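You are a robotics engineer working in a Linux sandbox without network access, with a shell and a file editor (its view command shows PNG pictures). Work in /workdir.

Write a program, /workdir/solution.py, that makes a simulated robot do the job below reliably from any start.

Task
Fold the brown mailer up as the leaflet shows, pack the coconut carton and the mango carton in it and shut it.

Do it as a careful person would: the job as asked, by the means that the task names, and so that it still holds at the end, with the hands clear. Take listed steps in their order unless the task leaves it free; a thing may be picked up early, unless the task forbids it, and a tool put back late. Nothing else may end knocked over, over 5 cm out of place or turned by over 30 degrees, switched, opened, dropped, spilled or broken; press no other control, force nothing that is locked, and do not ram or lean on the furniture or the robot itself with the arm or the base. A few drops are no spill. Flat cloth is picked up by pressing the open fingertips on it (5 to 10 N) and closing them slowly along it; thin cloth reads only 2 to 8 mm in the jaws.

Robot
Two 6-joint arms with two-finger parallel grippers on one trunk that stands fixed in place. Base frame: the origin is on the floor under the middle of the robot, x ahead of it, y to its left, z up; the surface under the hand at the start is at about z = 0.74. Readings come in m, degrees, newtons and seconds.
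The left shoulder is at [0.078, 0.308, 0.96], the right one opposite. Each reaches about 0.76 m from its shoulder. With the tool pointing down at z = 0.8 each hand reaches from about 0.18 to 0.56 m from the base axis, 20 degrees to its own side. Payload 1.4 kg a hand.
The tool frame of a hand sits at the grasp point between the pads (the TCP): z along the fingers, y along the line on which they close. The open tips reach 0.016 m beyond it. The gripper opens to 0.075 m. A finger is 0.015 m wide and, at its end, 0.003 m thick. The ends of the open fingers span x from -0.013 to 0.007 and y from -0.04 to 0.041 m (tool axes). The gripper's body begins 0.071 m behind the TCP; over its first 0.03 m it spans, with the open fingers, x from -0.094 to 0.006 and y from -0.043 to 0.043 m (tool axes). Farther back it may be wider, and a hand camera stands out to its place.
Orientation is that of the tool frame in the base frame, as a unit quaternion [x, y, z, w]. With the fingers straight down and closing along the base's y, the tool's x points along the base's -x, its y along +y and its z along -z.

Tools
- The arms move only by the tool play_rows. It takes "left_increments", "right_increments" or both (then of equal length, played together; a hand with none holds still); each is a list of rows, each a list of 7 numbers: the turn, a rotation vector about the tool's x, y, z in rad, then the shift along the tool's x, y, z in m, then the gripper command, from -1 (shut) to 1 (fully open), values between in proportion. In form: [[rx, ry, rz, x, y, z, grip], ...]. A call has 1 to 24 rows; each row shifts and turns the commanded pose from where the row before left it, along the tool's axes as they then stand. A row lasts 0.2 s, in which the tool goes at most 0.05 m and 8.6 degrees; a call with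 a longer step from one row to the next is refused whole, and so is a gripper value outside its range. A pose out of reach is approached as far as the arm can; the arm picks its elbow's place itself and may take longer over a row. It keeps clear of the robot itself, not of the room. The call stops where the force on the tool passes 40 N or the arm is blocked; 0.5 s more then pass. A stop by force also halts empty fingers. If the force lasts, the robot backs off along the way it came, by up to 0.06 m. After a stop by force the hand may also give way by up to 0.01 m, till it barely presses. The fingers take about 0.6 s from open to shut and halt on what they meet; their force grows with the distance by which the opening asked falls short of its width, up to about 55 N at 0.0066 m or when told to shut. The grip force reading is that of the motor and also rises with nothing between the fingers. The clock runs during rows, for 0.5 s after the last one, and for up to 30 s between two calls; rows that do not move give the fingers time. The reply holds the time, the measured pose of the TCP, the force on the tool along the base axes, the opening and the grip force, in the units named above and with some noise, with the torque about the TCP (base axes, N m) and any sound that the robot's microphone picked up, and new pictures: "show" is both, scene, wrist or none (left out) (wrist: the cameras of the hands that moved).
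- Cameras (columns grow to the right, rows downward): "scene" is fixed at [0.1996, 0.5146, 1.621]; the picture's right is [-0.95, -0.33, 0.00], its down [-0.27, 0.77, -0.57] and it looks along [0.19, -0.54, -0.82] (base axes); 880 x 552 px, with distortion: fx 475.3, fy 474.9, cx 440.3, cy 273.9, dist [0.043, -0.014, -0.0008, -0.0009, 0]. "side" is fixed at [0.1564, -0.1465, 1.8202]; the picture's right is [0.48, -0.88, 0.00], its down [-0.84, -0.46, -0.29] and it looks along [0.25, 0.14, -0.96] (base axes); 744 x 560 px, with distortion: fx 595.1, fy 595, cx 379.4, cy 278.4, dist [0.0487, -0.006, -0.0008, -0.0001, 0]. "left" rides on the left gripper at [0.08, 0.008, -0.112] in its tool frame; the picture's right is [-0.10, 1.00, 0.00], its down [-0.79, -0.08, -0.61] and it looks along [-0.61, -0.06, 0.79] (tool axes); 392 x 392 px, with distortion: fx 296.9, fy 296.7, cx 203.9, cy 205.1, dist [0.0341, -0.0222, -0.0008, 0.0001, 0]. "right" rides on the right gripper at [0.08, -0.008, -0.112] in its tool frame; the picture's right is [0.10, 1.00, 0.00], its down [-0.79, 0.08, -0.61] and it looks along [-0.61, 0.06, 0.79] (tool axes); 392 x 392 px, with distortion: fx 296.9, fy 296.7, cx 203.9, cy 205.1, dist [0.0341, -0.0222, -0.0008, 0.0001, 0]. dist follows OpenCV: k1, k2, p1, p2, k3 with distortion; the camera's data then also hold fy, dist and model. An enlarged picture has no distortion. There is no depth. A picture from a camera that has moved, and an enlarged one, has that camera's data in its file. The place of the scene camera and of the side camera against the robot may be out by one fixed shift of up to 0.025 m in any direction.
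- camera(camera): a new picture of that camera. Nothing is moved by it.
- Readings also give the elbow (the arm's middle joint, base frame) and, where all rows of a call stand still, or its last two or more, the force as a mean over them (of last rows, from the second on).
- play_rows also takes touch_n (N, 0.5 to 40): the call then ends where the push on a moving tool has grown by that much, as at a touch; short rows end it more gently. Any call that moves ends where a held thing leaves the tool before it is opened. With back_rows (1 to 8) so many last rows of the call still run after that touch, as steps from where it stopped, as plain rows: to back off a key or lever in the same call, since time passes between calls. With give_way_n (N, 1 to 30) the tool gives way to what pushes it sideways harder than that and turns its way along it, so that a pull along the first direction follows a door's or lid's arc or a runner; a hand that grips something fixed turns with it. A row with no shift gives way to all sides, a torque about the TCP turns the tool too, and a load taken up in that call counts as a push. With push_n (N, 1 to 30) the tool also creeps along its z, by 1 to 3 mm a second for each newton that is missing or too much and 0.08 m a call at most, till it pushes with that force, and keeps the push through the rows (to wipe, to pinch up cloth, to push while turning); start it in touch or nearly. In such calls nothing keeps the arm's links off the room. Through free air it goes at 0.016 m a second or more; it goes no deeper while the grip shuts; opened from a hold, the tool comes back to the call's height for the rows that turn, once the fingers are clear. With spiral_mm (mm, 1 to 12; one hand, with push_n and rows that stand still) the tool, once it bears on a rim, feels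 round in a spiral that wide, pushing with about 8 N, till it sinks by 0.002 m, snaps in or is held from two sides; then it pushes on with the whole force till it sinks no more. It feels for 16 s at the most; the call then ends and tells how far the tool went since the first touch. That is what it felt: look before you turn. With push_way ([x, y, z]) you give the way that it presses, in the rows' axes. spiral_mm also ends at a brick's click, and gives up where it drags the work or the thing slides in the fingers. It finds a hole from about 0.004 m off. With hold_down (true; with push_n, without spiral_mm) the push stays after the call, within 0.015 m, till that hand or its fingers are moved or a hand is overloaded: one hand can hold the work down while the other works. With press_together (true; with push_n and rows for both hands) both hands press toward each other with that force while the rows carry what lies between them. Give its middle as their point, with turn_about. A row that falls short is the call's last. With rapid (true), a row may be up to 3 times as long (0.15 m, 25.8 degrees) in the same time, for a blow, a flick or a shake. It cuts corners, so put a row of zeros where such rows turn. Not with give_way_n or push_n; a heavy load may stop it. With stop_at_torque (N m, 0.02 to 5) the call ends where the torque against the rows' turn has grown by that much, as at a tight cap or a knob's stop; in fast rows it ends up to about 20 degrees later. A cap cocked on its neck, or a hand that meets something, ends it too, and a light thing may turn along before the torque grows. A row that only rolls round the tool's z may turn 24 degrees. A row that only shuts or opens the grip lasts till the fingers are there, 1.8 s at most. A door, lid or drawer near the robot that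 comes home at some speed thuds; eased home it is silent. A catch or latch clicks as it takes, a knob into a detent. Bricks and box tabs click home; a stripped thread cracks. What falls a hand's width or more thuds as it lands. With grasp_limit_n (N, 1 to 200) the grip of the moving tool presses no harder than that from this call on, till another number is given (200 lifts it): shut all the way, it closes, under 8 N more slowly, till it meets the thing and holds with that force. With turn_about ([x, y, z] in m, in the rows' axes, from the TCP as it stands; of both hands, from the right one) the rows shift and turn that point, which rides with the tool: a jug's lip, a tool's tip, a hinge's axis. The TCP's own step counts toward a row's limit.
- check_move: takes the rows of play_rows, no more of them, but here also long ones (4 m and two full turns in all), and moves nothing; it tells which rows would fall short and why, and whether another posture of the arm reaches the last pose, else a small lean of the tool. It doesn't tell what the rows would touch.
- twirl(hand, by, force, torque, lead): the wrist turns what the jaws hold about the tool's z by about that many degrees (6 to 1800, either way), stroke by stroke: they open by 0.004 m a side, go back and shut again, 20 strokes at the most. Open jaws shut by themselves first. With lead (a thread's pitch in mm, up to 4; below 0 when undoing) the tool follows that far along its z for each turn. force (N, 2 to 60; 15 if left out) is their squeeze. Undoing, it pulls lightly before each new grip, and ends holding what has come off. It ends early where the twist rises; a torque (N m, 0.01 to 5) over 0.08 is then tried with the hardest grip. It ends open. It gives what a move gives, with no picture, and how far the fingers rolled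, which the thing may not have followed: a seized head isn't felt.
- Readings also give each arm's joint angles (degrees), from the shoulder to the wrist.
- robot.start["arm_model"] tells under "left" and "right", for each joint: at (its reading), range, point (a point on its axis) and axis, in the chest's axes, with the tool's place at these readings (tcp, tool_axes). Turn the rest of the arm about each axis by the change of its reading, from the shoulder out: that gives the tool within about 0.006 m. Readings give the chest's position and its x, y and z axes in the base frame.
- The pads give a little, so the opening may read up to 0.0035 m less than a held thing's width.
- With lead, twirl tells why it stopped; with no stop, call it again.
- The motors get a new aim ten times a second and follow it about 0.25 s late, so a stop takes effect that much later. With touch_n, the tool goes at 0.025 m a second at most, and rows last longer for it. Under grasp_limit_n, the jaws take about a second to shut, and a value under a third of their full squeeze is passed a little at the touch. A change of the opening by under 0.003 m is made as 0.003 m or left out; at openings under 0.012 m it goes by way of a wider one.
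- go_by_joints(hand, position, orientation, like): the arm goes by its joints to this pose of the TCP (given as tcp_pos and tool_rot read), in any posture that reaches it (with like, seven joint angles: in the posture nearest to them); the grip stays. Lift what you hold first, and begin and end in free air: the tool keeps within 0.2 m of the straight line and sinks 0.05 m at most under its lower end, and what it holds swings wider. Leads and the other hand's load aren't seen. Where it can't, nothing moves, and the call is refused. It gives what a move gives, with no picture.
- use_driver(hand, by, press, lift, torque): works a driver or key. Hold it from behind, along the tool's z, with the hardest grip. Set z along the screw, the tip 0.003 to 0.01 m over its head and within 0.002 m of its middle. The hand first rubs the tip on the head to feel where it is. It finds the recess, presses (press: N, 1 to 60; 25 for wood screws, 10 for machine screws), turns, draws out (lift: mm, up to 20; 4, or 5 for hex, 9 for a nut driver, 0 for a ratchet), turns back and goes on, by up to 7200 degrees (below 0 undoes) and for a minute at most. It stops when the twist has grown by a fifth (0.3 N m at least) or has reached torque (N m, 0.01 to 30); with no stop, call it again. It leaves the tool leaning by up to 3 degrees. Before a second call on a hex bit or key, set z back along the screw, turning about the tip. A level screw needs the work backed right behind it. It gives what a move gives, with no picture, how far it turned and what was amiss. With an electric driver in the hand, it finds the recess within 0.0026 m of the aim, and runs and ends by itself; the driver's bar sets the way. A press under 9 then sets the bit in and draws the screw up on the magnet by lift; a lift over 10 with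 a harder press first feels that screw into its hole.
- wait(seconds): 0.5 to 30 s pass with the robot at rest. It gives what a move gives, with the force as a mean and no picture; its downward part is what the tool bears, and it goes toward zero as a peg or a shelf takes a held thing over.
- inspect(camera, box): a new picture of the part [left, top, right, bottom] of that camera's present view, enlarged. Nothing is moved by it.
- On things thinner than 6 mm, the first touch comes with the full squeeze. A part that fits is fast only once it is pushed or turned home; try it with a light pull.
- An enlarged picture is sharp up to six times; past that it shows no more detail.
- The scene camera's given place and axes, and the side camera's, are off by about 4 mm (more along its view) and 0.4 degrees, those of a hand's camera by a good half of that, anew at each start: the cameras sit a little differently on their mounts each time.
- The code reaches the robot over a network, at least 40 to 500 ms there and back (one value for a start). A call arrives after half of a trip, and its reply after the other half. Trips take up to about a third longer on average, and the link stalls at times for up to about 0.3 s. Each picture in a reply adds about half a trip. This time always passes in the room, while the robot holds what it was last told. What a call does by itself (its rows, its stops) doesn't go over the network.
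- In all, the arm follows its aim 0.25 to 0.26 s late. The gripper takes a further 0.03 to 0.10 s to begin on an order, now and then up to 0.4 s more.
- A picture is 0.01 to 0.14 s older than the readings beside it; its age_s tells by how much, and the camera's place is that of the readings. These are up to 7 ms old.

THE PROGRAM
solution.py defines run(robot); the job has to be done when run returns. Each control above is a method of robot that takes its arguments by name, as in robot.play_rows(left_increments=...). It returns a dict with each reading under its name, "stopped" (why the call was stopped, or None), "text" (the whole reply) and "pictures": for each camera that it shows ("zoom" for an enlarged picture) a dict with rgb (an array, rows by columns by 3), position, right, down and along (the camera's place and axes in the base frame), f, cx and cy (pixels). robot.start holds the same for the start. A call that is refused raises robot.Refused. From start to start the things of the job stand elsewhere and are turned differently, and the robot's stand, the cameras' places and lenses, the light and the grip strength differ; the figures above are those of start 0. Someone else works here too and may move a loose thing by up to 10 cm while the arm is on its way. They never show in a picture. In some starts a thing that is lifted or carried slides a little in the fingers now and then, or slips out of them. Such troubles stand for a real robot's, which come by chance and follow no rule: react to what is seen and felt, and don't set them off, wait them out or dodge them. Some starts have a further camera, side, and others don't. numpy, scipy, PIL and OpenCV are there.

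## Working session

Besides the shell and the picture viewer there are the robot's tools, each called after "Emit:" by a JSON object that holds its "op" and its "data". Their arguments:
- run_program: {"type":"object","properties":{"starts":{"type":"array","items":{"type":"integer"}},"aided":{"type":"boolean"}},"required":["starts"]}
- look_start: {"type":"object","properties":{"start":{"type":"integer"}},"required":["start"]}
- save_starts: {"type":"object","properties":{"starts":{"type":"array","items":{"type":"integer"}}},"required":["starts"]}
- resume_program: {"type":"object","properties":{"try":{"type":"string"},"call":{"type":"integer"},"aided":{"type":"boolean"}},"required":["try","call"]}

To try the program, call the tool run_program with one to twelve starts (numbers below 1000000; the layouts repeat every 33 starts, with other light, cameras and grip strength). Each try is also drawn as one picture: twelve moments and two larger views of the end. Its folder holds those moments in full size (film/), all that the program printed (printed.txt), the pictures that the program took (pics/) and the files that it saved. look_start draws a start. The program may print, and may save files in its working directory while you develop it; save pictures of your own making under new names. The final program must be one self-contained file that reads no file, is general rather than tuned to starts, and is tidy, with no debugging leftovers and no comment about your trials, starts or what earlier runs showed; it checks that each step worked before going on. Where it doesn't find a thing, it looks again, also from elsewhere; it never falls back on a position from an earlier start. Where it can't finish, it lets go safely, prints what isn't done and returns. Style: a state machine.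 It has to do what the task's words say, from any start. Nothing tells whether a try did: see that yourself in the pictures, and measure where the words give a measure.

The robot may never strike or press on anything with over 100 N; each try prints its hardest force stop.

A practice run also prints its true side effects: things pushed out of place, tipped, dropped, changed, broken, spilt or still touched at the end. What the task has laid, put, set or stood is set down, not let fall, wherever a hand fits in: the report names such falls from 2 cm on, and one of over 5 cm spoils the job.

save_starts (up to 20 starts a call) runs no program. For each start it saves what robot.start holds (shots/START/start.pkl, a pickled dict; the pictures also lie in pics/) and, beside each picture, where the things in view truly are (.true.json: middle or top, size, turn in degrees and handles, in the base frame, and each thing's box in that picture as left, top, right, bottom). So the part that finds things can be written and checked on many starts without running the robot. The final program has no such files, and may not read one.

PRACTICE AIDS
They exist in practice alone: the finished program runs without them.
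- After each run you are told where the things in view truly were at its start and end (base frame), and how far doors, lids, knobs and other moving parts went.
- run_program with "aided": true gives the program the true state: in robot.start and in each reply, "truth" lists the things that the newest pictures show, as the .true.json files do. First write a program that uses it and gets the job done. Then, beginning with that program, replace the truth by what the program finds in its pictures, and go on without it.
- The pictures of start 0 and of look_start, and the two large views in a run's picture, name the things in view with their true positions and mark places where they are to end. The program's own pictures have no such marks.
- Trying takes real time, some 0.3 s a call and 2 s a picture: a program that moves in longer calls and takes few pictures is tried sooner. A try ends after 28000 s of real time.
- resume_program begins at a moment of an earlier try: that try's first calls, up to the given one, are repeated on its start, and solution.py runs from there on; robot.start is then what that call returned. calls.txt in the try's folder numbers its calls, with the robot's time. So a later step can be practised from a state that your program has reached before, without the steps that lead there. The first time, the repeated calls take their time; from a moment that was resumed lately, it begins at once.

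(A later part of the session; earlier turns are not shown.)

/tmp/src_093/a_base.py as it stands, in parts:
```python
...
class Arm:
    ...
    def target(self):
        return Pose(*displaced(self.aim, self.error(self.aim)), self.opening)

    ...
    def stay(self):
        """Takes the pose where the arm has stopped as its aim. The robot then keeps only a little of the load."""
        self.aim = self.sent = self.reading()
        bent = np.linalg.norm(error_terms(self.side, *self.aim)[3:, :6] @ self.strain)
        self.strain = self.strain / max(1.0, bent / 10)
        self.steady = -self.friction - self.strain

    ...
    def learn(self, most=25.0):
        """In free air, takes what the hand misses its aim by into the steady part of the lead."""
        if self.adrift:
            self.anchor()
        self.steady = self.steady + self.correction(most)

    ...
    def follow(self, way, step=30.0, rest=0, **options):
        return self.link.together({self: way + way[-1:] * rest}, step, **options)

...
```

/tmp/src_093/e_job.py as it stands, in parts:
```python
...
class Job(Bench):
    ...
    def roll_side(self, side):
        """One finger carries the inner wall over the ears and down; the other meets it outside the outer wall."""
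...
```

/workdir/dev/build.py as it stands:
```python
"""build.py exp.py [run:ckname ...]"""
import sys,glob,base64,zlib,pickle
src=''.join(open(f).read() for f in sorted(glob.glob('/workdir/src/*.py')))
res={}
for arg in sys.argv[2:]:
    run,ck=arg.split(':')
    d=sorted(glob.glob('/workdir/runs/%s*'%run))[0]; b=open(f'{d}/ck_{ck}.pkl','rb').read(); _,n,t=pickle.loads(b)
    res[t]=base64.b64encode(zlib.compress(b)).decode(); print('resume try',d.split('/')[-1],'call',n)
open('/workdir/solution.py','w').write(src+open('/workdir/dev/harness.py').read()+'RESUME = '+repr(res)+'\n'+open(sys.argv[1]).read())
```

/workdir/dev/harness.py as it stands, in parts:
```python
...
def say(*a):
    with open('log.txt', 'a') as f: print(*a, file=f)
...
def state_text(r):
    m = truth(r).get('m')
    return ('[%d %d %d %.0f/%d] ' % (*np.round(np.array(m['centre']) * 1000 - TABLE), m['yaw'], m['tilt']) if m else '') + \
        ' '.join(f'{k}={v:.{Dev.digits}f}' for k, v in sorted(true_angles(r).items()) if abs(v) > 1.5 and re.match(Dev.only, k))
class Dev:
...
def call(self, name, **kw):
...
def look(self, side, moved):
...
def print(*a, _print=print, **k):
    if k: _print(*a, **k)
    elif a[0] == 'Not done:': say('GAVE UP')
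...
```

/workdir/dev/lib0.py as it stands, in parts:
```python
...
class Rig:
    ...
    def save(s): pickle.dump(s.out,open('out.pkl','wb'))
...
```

```bash
cd /workdir && for s in 1053 1018; do echo "== $s"; awk '/^15 roll in the right/{p=1} p' runs/094_start$s/full.txt | sed -E 's/\[[0-9 /-]*\]//; s/ (back|be.|fe.|front|lid)=-?[0-9]+//g' | cut -c1-150 | head -26; done
```

```text
== 1053
15 roll in the right side #425 1029s
#426 1034s r tip 128 -29 161 |e -2 1 1 |F -1 2 0 |g 75   inR=14 topR=4
#427 1036s r tip 237 22 136 |e 0 -1 0 |F -1 2 0 |g 75   inR=14 topR=4
#428 1037s r tip 236 22 77 |e -1 -1 1 |F 1 -0 1 |g 75   inR=14 outR=40 topR=4
#429 1041s r tip 161 29 110 |e -6 6 4 |F 2 -1 2 |g 75   inR=21 outR=65 topR=9
#430 1043s r tip 126 22 102 |e -1 -1 1 |F 1 -1 1 |g 75   inR=22 outR=85 topR=9
#431 1045s r tip 110 21 87 |e 1 -2 -2 |F 4 -2 4 |g 74   inR=32 outR=90 topR=25
#432 1046s r tip 101 25 79 |e 1 2 0 |F 1 -2 4 |g 75   inR=32 outR=90 topR=45
#433 1048s r tip 81 22 63 |e 1 -1 -0 |F 2 -1 0 |g 75   inR=32 outR=90 topR=70
#434 1050s r tip 75 24 51 |e 0 1 1 |F 1 0 2 |g 58   inR=35 outR=85 topR=83
#435 1051s r tip 73 21 38 |e -1 -2 -1 |F -1 1 2 |g 45   inR=38 outR=88 topR=94
#436 1052s r tip 77 23 29 |e -1 -0 -0 |F -1 -0 4 |g 36   inR=47 outR=90 topR=98
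#437 1054s r tip 83 24 25 |e -1 1 2 |F 1 -5 10 |g 24   inR=62 outR=90 topR=98
#438 1055s r tip 85 26 26 |e -5 3 5 |F 1 -5 9 |g 20   inR=76 outR=89 topR=89
#439 1057s r tip 84 26 27 |e -5 3 6 |F 4 -2 4 |g 19   inR=83 outR=90 topR=83
#440 1060s r tip 88 26 22 |e -2 3 3 |F 0 -1 0 |g 10 STOP stopped in row 3 (right hand): the held thing left the tool; the comma   inR=102 outR=90 topR
#441 1061s r tip 87 25 21 |e -3 2 2 |F 1 -2 3 |g 10   inR=100 outR=90 topR=80
#442 1063s r tip 90 22 16 |e -0 -1 -0 |F -1 1 3 |g 10 heard: click, click  inR=99 outR=90 topR=82
#443 1065s r tip 91 21 13 |e 1 -2 -0 |F 1 -2 13 |g 10   inR=99 outR=90 topR=82
#444 1066s r tip 91 21 11 |e 1 -2 1 |F 3 -7 28 |g 10   inR=90 outR=90 topR=90
#445 1068s r tip 89 22 11 |e -1 -1 1 |F 1 -6 26 |g 14   inR=89 outR=90 topR=90
#446 1070s r tip 90 20 13 |e 1 -3 -1 |F -2 3 2 |g 14   inR=89 outR=90 topR=90
#447 1072s r tip 91 20 13 |e 1 -3 -1 |F -1 -0 1 |g 9   inR=90 outR=90 topR=91
#448 1073s l tip -99 30 40 |e -2 -1 -3 |F 1 1 -0 |g 2   inR=90 outR=90 topR=91
#449 1075s l tip -97 35 44 |e -0 4 1 |F -1 1 -1 |g 32   inR=90 outR=90 topR=91
#450 1077s l tip -107 -1 140 |e 3 7 6 |F 1 2 -0 |g 32   inR=90 outR=90 topR=91
== 1018
15 roll in the right side #414 972s
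#415 977s r tip 128 -31 157 |e -2 -1 -3 |F -1 1 -0 |g 75   inR=10 topR=3
#416 979s r tip 234 22 141 |e 2 -1 0 |F -1 3 0 |g 75   inR=10 topR=3
#417 980s r tip 233 22 80 |e 1 -1 -1 |F 0 0 1 |g 75   inR=10 outR=42 topR=3
#418 984s r tip 158 25 109 |e -6 2 2 |F 2 -1 0 |g 75 |O -3 -2 6   inR=17 outR=69 topR=9
#419 986s r tip 127 22 98 |e 1 -1 -2 |F 2 -2 2 |g 75 |O -2 -1 6   inR=16 outR=88 topR=8
#420 988s r tip 112 21 89 |e 3 -2 0 |F 4 -2 3 |g 75   inR=25 outR=90 topR=29
#421 989s r tip 97 24 79 |e -2 1 -0 |F 3 -1 3 |g 75   inR=25 outR=90 topR=55
#422 991s r tip 83 23 61 |e 3 0 -2 |F 2 -1 3 |g 75 |O -2 -1 6   inR=24 outR=90 topR=80
#423 992s r tip 73 23 52 |e -2 0 2 |F -0 1 3 |g 58   inR=29 outR=85 topR=87
#424 994s r tip 75 22 39 |e 1 -1 -0 |F -0 0 3 |g 46 |O -2 -0 6   inR=33 outR=88 topR=98
#425 995s r tip 79 23 30 |e 1 0 0 |F -0 -1 3 |g 33 |O -2 -1 6   inR=49 outR=90 topR=99
#426 997s r tip 83 23 23 |e -0 -0 0 |F 0 0 -0 |g 25 STOP stopped in row 2 (right hand): the held thing left the tool; the comma   inR=70 outR=89 topR=
#427 998s r tip 83 22 23 |e -1 -1 0 |F 1 -0 1 |g 25 STOP stopped in row 1 (right hand): the held thing left the tool; the comma   inR=70 outR=89 topR=
#428 999s r tip 85 24 23 |e 1 1 0 |F 1 -3 2 |g 25   inR=70 outR=89 topR=92
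#429 1001s r tip 86 26 24 |e -3 3 3 |F -0 -1 0 |g 19   inR=87 outR=89 topR=81
#430 1002s r tip 89 27 24 |e -1 4 3 |F -0 -1 2 |g 9 STOP stopped in row 2 (right hand): the held thing left the tool; the comma   inR=110 outR=90 topR
#431 1004s r tip 88 23 22 |e -1 0 1 |F 1 0 2 |g 10   inR=101 outR=90 topR=79
#432 1006s r tip 89 24 20 |e -0 1 1 |F -0 0 3 |g 10 heard: click, click  inR=99 outR=90 topR=80
#433 1007s r tip 90 22 14 |e -0 -1 -2 |F 0 -2 12 |g 10   inR=98 outR=90 topR=81
#434 1008s r tip 90 23 12 |e 0 -0 -1 |F 4 -5 25 |g 10   inR=90 outR=90 topR=90
#435 1010s r tip 89 23 13 |e -1 0 -0 |F 1 -6 24 |g 14   inR=89 outR=90 topR=91
#436 1011s r tip 88 24 14 |e -1 1 -0 |F -0 -1 15 |g 14   inR=89 outR=90 topR=91
#437 1013s r tip 90 23 13 |e 0 0 -1 |F 1 -1 14 |g 9   inR=89 outR=90 topR=92
#438 1014s l tip -99 31 37 |e 0 6 -5 |F -1 1 1 |g 2 |O 1 -1 14   inR=89 outR=90 topR=92
#439 1016s l tip -96 36 42 |e 3 11 1 |F -0 0 -2 |g 32 |O 1 0 13   inR=89 outR=90 topR=92
```

```bash
cd /workdir && python - <<'E'
import re
for d in ('runs/093_start1053','runs/093_start1020'):
    L=[l.split() for l in open(d+'/calls.txt')]
    s=''
    for l in L:
        n=int(l[0])
        if 380<n<640:
            k={'play_rows':'.','camera':'C','wait':'W','go_by_joints':'J'}[l[3]]
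            s+= k if k=='.' else f'{k}{n} ' if k!='J' else 'J'
    print(d,s,'\n')
E
ls runs/093_start1053/pics | grep png | tr '\n' ' ' | cut -c700-1900
```

```text
runs/093_start1053 .....W386 ...C390 .C392 ........W401 ...C405 .C407 ..........C418 .C420 .........W430 ...C434 .C436 .............W450 ...C454 .C456 .......W464 ........W473 ...............C489 .C491 .......C499 .C501 ....................................J.C540 .C542 ................W559 ...C563 .C565 .....................................J....J.C610 .C612 ...C616 ..C619 ...............C635 .C637 .. 

runs/093_start1020 ........W389 ........W398 ...............C414 .C416 ..........C427 .C429 ..C432 .C434 ...........................................J.C480 .C482 ...................W502 ...C506 .C508 ...........................J....J.C543 .C545 ...C549 ..C552 ...............C568 .C570 ..C573 ...C577 ...............C593 .C595 .C597 .C599 .........C609 .C611 ........W620 ..C623 .C625 .....C631 .C633 ...... 

ht.png 218_right.png 220_right.png 223_scene.png 234_right.png 236_right.png 255_right.png 257_right.png 264_right.png 266_right.png 287_right.png 289_right.png 298_right.png 300_right.png 320_right.png 322_right.png 330_right.png 332_right.png 347_right.png 349_right.png 360_right.png 363_right.png 373_right.png 375_right.png 390_right.png 392_right.png 410_right.png 412_right.png 438_right.png 440_right.png 454_right.png 456_right.png 468_left.png 470_left.png 484_left.png 486_left.png 505_left.png 507_left.png 542_right.png 544_right.png 552_right.png 554_right.png 594_left.png 596_left.png 618_left.png 620_left.png 666_left.png 668_left.png 672_left.png 675_left.png 692_left.png 694_left.png 698_right.png 702_right.png 720_right.png 722_right.png 724_right.png 726_right.png 734_left.png 736_left.png 748_left.png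 751_left.png 757_left.png 759_left.png 767_right.png 769_right.png 780_right.png 782_right.png 796_right.png 798_right.png 804_left.png 806_left.png 815_right.png 817_right.png 839_right.png 841_right.png 850_right.png 852_right.png 859_right.png 861_right.png 
```

```bash
cd /workdir && python - <<'E'
import glob
from PIL import Image, ImageDraw
def pics(d):
    ps=sorted([p for p in glob.glob(d+'/pics/*.png') if not p.split('/')[-1].startswith('000')],key=lambda p:int(p.split('/')[-1].split('_')[0]))
    cs=[int(l.split()[0]) for l in open(d+'/calls.txt') if l.split()[3]=='camera']
    return dict(zip(cs,ps))
W=Image.new('RGB',(392*4,392*2))
for r,(d,ns) in enumerate((('runs/093_start1053',(499,501,540,542)),('runs/093_start1020',(432,434,480,482)))):
    P=pics(d)
    for k,n in enumerate(ns):
        im=Image.open(P[n]).convert('RGB'); ImageDraw.Draw(im).text((4,4),P[n][9:],fill=(255,255,0)); W.paste(im,(392*k,392*r))
W.save('/tmp/v.png')
E
sed -n 499,540p runs/093_start1053/calls.txt | awk '{printf "%s:%s ",$1,$2}'; echo; sed -n 434,480p runs/093_start1020/calls.txt | awk '{printf "%s:%s ",$1,$2}'
```

```text
499:1193.1 500:1196.5 501:1196.8 502:1202.0 503:1203.8 504:1205.4 505:1208.7 506:1211.2 507:1213.0 508:1214.5 509:1216.4 510:1218.2 511:1220.4 512:1221.4 513:1222.4 514:1224.1 515:1225.9 516:1227.3 517:1228.8 518:1230.3 519:1232.3 520:1233.9 521:1236.0 522:1237.1 523:1239.5 524:1240.9 525:1242.3 526:1243.6 527:1245.2 528:1246.6 529:1248.0 530:1249.5 531:1251.1 532:1252.7 533:1254.6 534:1255.8 535:1257.7 536:1259.9 537:1263.6 538:1264.7 539:1267.5 540:1267.8 
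434:1063.3 435:1068.0 436:1070.1 437:1071.8 438:1073.1 439:1076.5 440:1078.9 441:1080.6 442:1082.1 443:1084.3 444:1085.8 445:1087.2 446:1088.5 447:1089.9 448:1091.6 449:1093.8 450:1095.3 451:1097.1 452:1098.8 453:1100.4 454:1101.9 455:1103.5 456:1105.0 457:1106.6 458:1108.1 459:1109.6 460:1111.6 461:1113.7 462:1115.3 463:1116.8 464:1118.3 465:1120.7 466:1122.7 467:1124.2 468:1125.8 469:1127.3 470:1128.9 471:1130.6 472:1132.4 473:1134.5 474:1136.0 475:1137.9 476:1140.3 477:1144.1 478:1145.2 479:1148.2 480:1148.7 
```

View /tmp/v.png

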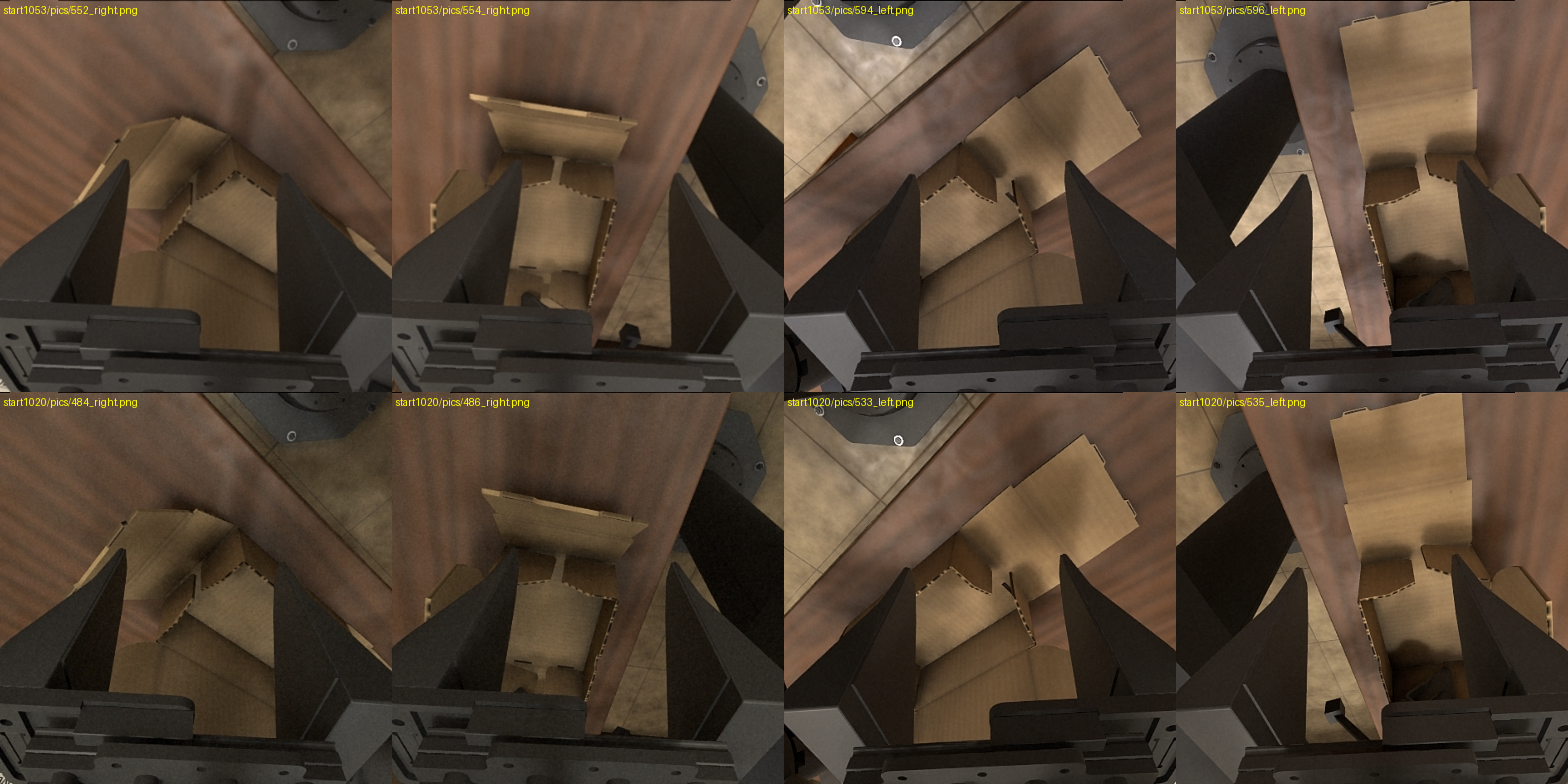

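```bash
cd /workdir && cat > dev/pics.py <<'E'
"""pics.py run_dir first_call last_call [size] : the program's pictures between two calls"""
import glob,sys
from PIL import Image, ImageDraw
d=sys.argv[1]; a,b=int(sys.argv[2]),int(sys.argv[3]); S=int(sys.argv[4]) if len(sys.argv)>4 else 260
ps=sorted([p for p in glob.glob(d+'/pics/*.png') if not p.split('/')[-1].startswith('000')],key=lambda p:int(p.split('/')[-1].split('_')[0]))
cs=[(int(l.split()[0]),l.split()[1]) for l in open(d+'/calls.txt') if l.split()[3]=='camera']
sel=[(c,p) for c,p in zip(cs,ps) if a<=c[0]<=b]; n=1560//S
W=Image.new('RGB',(S*n,S*((len(sel)+n-1)//n)))
for k,(c,p) in enumerate(sel):
    im=Image.open(p).convert('RGB').resize((S,S),Image.LANCZOS); ImageDraw.Draw(im).text((4,4),f'#{c[0]} {c[1]}s '+p.split('/')[-1][:-4],fill=(255,255,0)); W.paste(im,(S*(k%n),S*(k//n)))
W.save('/tmp/v.png'); print(len(sel))
E
python dev/pics.py runs/093_start1089 490 620
```

```text
23
```

View /tmp/v.png

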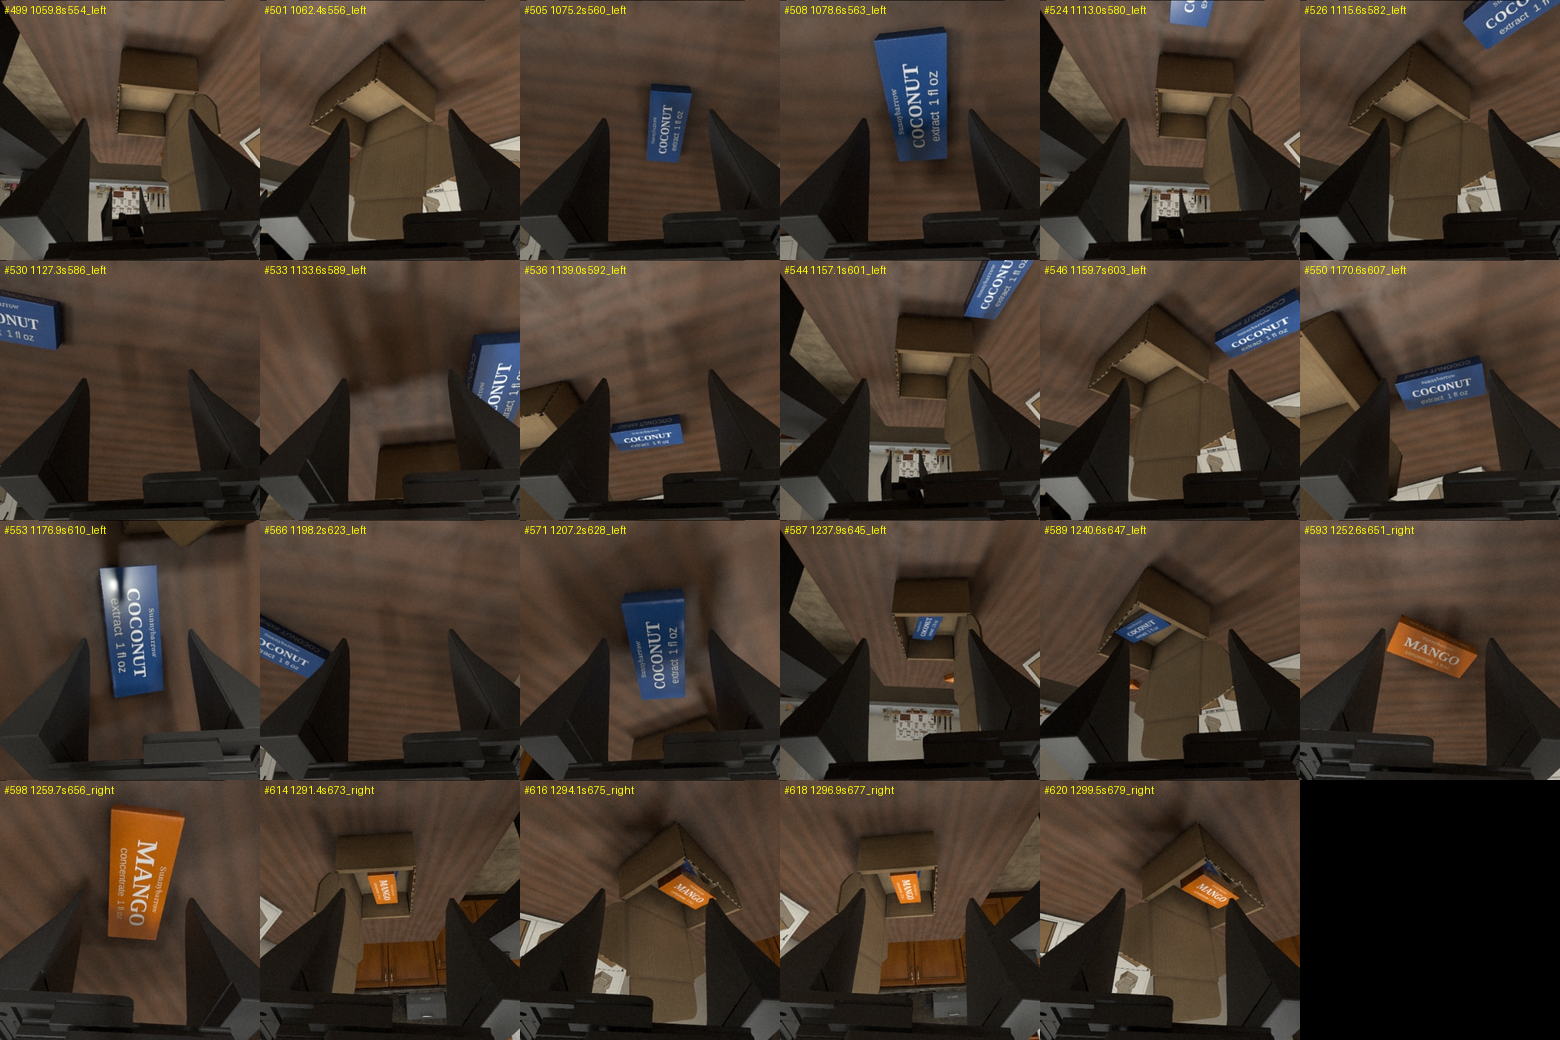

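```bash
cd /workdir && ls runs/094_start1053/ck_1[45]* && cat > /tmp/e11.py <<'E'
Dev.all = True
def experiment(job):
    job.link.readings.update({k: v for k, v in job.link.robot.start.items() if k != 'pictures'})
    for a in job.arms:
        steady = a.steady; a.stay(); a.adrift = a.side > 0
    R = job.arms[1]; R.learn(); R.follow([R.target()], rest=2); R.learn()
    job.look(1, {('outer', 1): 42, ('inner', 1): 25, ('rim', 1): 6})
    job.dev_state = 'roll in the right side'
    job.roll_side(1)
    r = job.link.call('wait', seconds=2); say(state_text(r))
E
python dev/build.py /tmp/e11.py 094_start1053:15
```

```text
runs/094_start1053/ck_14.pkl
runs/094_start1053/ck_15.pkl
resume try 094_start1053 call 425
```

Emit:
{"op": "resume_program", "data": {"try": "093_start1053", "call": 501, "aided": true}}

```text
start 1053: the program ran to its end; ended at 1257 s after 32 calls; force stops 2, the hardest at 40 N; side effects: mailer left back ear is still touched; mailer right side is still touched; mailer right inner is still touched; picture: runs/095_start1053/film.png
truly, at the start (base frame, m): brown mailer middle [0.491, 0.062, 0.741], turned 98.0 degrees; coconut carton middle [0.545, 0.341, 0.75], turned -139.0 degrees; brown mailer inside top [0.487, 0.062, 0.743], turned 98.0 degrees; mango carton middle [0.483, -0.339, 0.75], turned -59.0 degrees; brown mailer right inner wall middle [0.462, 0.254, 0.741], turned to 0.0 degrees (shut 90.0, open 0.0); brown mailer right wall top middle [0.467, 0.22, 0.741], turned to 0.0 degrees (shut 90.0, open 0.0); brown mailer right back ear middle [0.388, 0.163, 0.741], turned to 0.0 degrees (shut 90.0, open 0.0)
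truly, at the end (base frame, m): brown mailer middle [0.37, 0.002, 0.742], turned -85.0 degrees; coconut carton middle [0.456, 0.377, 0.75], turned 180.0 degrees; brown mailer inside top [0.374, 0.002, 0.743], turned -85.0 degrees; mango carton middle [0.48, -0.326, 0.75], turned -59.0 degrees; brown mailer right outer wall middle [0.378, -0.091, 0.773], turned to 89.7 degrees (shut 90.0, open 0.0); brown mailer right inner wall middle [0.378, -0.085, 0.774], turned to 97.5 degrees (shut 90.0, open 0.0); brown mailer right back ear middle [0.41, -0.085, 0.772], turned to 89.5 degrees (shut 90.0, open 0.0); brown mailer left back ear middle [0.394, 0.101, 0.772], turned to 74.3 degrees (shut 90.0, open 0.0); brown mailer right wall top middle [0.378, -0.088, 0.805], turned to 82.9 degrees (shut 90.0, open 0.0); brown mailer right front ear middle [0.347, -0.091, 0.772], turned to 89.5 degrees (shut 90.0, open 0.0); brown mailer left front ear middle [0.331, 0.088, 0.772], turned to 91.5 degrees (shut 90.0, open 0.0); brown mailer left outer wall middle [0.359, 0.126, 0.742], turned to 0.1 degrees (shut 90.0, open 0.0); brown mailer left wall top middle [0.356, 0.161, 0.742], turned to -0.1 degrees (shut 90.0, open 0.0); brown mailer left lid wing middle [0.417, 0.112, 0.86], turned to 0.6 degrees (shut 90.0, open 0.0); brown mailer back wall middle [0.427, 0.007, 0.773], turned to 89.7 degrees (shut 90.0, open 0.0); brown mailer left inner wall middle [0.353, 0.195, 0.742], turned to 0.1 degrees (shut 90.0, open 0.0)
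truly, parts that move: brown mailer right inner wall turns from 90 (shut) to 0 (open) degrees: 0 at the start, 0 to 133.6 on the way, 97.5 at the end; brown mailer right wall top turns from 90 (shut) to 0 (open) degrees: 0 at the start, -0.1 to 83.8 on the way, 82.9 at the end; brown mailer right back ear turns from 90 (shut) to 0 (open) degrees: 0 at the start, 0 to 152.2 on the way, 89.5 at the end; brown mailer right outer wall turns from 90 (shut) to 0 (open) degrees: -0 at the start, -0.5 to 90.5 on the way, 89.7 at the end; brown mailer right front ear turns from 90 (shut) to 0 (open) degrees: -0 at the start, -45.6 to 153.2 on the way, 89.5 at the end; brown mailer right lid wing turns from 90 (shut) to 0 (open) degrees: 0 at the start, 0 to 0.1 on the way, 0 at the end; brown mailer back wall turns from 90 (shut) to 0 (open) degrees: -0 at the start, -0 to 89.7 on the way, 89.7 at the end; brown mailer lid turns from 90 (shut) to 0 (open) degrees: -0 at the start, -0 to -0 on the way, -0 at the end
```

```bash
cd /workdir && ls && diff <(cat src/*.py) /tmp/solution_093.py && echo same && grep -n "def roll_side" -A 110 src/e_job.py
```

```text
dev
pics
runs
shots
solution.py
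src
start0
same
292:    def roll_side(self, side):
293-        """One finger carries the inner wall over the ears and down; the other meets it outside the outer wall."""
294-        if side < 0:
295-            self.hold_side_wall(1)
296-        hand, _ = self.hands(side)
297-        now, clicks = min(self.angle("outer", side), 65), self.link.clicks
298-
299-        def pose(outer, inner, load=0.0, drag=0.0):
300-            flap, angle = inner_wall(outer, inner / 2, ROLL_V), outer + inner
301-            # Pushed near its foot, the inner wall bends the wall's top first.
302-            reach = np.interp(angle, (105, 128, 165, 190), (45, 26, 26, 45))
303-            tip = flap.at(INNER, angle) + flap.at(reach - INNER, max(angle, 90), 3.5) - flap.point
304-            opening = np.interp(inner, (100, 125), (OPEN, SIDE_U + 3 - tip[0]))
305-            return hand.pose(tip, ROLL_AXES, opening, -RIGHT, load * 45 / reach * flap.along(angle + 90) - drag * UP)
306-
307-        start = pose(now - 6, 16).moved(hand.vector(10 * RIGHT))
308-        hand.go([130, -30, 160], attitude(270, 30, 270), OPEN)
309-        hand.arrive([start.moved(60 * UP), start], 3.0)
310-        way = [pose(outer, np.interp(outer, (now, now + 15, 88), (18, 35, 40)), 1.0) for outer in arc(now, 88)]
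311-        way += [pose(90, inner, np.interp(inner, (40, 110, 130), (1.5, 2.5, 0)), np.interp(inner, (110, 130), (0, 2.5)))
312-                for inner in arc(46, 165)]
313-        self.angles |= {(name, side): angle for name, angle in SPRUNG.items()}
314-        self.angles["back", 0] = 45.0 if side > 0 else 89.5
315-        hand.arm.stroke(way, 9, 7, grasp_limit_n=25)
316-        self.seat_side(hand, clicks)
317-        self.holds[side] = "side wall"
318-        self.angles |= {(name, side): angle for name, angle in SQUARE.items()} | {("back", 0): 89.5, ("front", 0): 89.5}
319-
320-    def bear_on_side(self, hand, force, opening, height=21.0):
321-        """Astride a side wall, presses its top with the root of the jaws."""
322-        pose = hand.pose([SIDE_U - RIM / 2, ROLL_V, height], ROLL_AXES, opening)
323-        with suppress(Blocked):
324-            hand.arm.follow([hand.arm.exerting(pose, -force * UP, JAW_ROOT)], step=6, rest=2)
325-
326-    def press_side(self, hand, opening, clicks):
327-        """Presses a side wall's top ever harder till two more clicks have been heard; then opens under that load."""
328-        height = 19.0
329-        for force in (0, 6, 12, 16, 16, 16, 16, 16):
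330-            self.bear_on_side(hand, force, opening, height)
331-            if self.link.clicks >= clicks + 2 and hand.arm.force()[2] > 20:
332-                break
333-            height -= np.clip((26 - hand.arm.force()[2]) / 4.5, -3, 3)
334-        self.bear_on_side(hand, force, 14, height)
335-
336-    def seat_side(self, hand, clicks):
337-        """Closes the jaws just so far that the tabs stand over their slots, since a squeezed wall doesn't slide."""
338-        for opening in SEAT_OPENINGS:
339-            self.bear_on_side(hand, 0, 17)
340-            hand.arm.grip(opening, 4, grasp_limit_n=200)
341-            self.press_side(hand, opening, clicks)
342-            if self.link.clicks >= clicks + 2:
343-                break
344-        if self.link.clicks == clicks:
345-            raise Failed("the tabs won't go into their slots")
346-        self.bear_on_side(hand, 8, 14, 14)
347-        hand.arm.grip(0, 3, grasp_limit_n=25)
348-
349-    def side_stands(self, side):
350-        self.let_go(*((-1,) if side > 0 else (1, -1)))
351-        if side in self.holds:
352-            self.look(-side, {("back ear", -side): 80.0})
353-            return self.angle("outer", side) > 78
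354-        self.look(side, {("outer", side): None, ("back", 0): None})
355-        if self.angle("outer", side) > 78:
356-            self.angles |= {(name, side): angle for name, angle in SQUARE.items()} | {("back", 0): 89.5}
357-        return self.angle("outer", side) > 78
358-
359-    # ---- the cartons
360-
361-    def level(self, name):
362-        """The height on which a carton is to lie in the box."""
363-        return CARD + Carton.SIZE[2] * list(CARTONS).index(name)
364-
365-    def pack(self, name):
366-        """Carries a carton low to the box, over its wall, and sets it down in the middle."""
367-        if self.grasp_of(self.cartons[name], UPRIGHT_GRASP)[0] < 3:
368-            self.put_aside(name, MAILER.rim(self.box, self.angles))
369-        self.take(name, UPRIGHT_GRASP)
370-        _, arm, taken = self.load
371-        hand, axes = self.hands(arm.side)[0], attitude(0)
372-        self.carry(taken._replace(opening=0).moved(32 * UP), 12)
373-        for place in ([270, -25, 40], [180, -20, 40], [176, -18, 94], [60, -8, 94], [0, -2, 94]):
374-            self.carry(hand.pose(place, axes))
375-            arm.learn()
376-        self.set_down(hand.pose([0, -1, self.level(name) + taken.tip[2]], axes), 55)
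377-        hand.go([0, -6, 110], axes, 55, step=15)
378-
379-    def is_packed(self, name):
380-        """Tells whether enough of a carton's colour, against that of the wall, shows in the box's mouth."""
381-        side, shares = 1 if self.cartons[name].y < 0 else -1, []
382-        u, v = np.mgrid[-80:81:4, -48:49:4]
383-        grids = np.stack([u, v, 0 * u + WALL], -1), np.stack([0 * u + side * SIDE_U, v, WALL / 2 + u / 3.5], -1)
384-        for view in self.look(side, {}):
385-            mouth, wall = (view.sample(view.likeness[name], view.camera.project(self.box.world(grid)))
386-                           for grid in grids)
387-            shares.append((mouth > np.median(wall) + 0.6).mean())
388-        return np.mean(shares) > 0.05
389-
390-    # ---- the lid
391-
392-    def fold_wing(self, side):
393-        """One finger pushes the wing round low down, where the lid stands firm; the jaws then pinch it to the lid."""
394-        self.hold_front_wall(-side)
395-        if self.attempt:
396-            self.look(side, {("wing", side): None, ("lid", 0): None})
397-        hand, _ = self.hands(side)
398-        axes, lid, now = attitude(0, 66, 0), self.angle("lid"), self.angle("wing", side)
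399-        gap = 19 - (now > 60) * np.clip(0.9 * (88 - now), 3, 11)
400-
401-        def pose(angle, load=0.0, opening=56.0):
402-            wing = LID_HINGE.beside(lid + 1.5 * load * cosd(angle), np.interp(angle, (50, 110), (44, 60)), WING_U)
```

```bash
cd /workdir && cat /tmp/e11.py; echo ------; cat dev/build.py; echo -----; tail -60 runs/095_start1053/log.txt 2>/dev/null; ls runs/095_start1053
```

```text
Dev.all = True
def experiment(job):
    job.link.readings.update({k: v for k, v in job.link.robot.start.items() if k != 'pictures'})
    for a in job.arms:
        steady = a.steady; a.stay(); a.adrift = a.side > 0
    R = job.arms[1]; R.learn(); R.follow([R.target()], rest=2); R.learn()
    job.look(1, {('outer', 1): 42, ('inner', 1): 25, ('rim', 1): 6})
    job.dev_state = 'roll in the right side'
    job.roll_side(1)
    r = job.link.call('wait', seconds=2); say(state_text(r))
------
"""build.py exp.py [run:ckname ...]"""
import sys,glob,base64,zlib,pickle
src=''.join(open(f).read() for f in sorted(glob.glob('/workdir/src/*.py')))
res={}
for arg in sys.argv[2:]:
    run,ck=arg.split(':')
    d=sorted(glob.glob('/workdir/runs/%s*'%run))[0]; b=open(f'{d}/ck_{ck}.pkl','rb').read(); _,n,t=pickle.loads(b)
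    res[t]=base64.b64encode(zlib.compress(b)).decode(); print('resume try',d.split('/')[-1],'call',n)
open('/workdir/solution.py','w').write(src+open('/workdir/dev/harness.py').read()+'RESUME = '+repr(res)+'\n'+open(sys.argv[1]).read())
-----
  look R [378 2 -85] off -1 -0 -0.2 a0.73 outR=37/? inR=26/23 topR=-1/4 
#443 1234s r tip 83 22 23 |e -1 -1 1 |F 1 -1 4 |g 24 STOP stopped in row 2 (right hand): the held thing left the tool; the comma  [369 1 1 -85/0] back=90 beL=75 beR=90 feL=92 feR=90 inR=134 outR=90 topR=27
#446 1238s r tip 91 25 23 |e 1 2 2 |F -2 1 0 |g 8 STOP stopped in row 3 (right hand): the held thing left the tool; the comma  [371 1 2 -85/0] back=90 beL=74 beR=90 feL=92 feR=90 inR=124 outR=90 topR=55
#448 1242s r tip 89 23 21 |e -1 0 2 |F -1 0 2 |g 13 STOP stopped in row 1 (right hand): the held thing left the tool; the comma  [370 1 1 -85/0] back=90 beL=74 beR=90 feL=92 feR=90 inR=122 outR=90 topR=53
#451 1246s r tip 90 25 17 |e 1 2 4 |F 1 -2 4 |g 10 STOP stopped in row 1 (right hand): the held thing left the tool; the comma  [370 1 1 -85/0] back=90 beL=74 beR=90 feL=92 feR=90 inR=118 outR=90 topR=62
#453 1249s r tip 90 23 13 |e -0 -0 3 |F 3 -5 21 |g 10 heard: click, click [370 1 2 -85/0] back=90 beL=74 beR=90 feL=92 feR=90 inR=99 outR=90 topR=82
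[370 2 2 -85/0] back=90 beL=74 beR=90 feL=92 feR=90 inR=98 outR=90 topR=83
calls.txt
data.pkl
film
film.png
full.txt
log.txt
out.pkl
pics
printed.txt
solution.py
```

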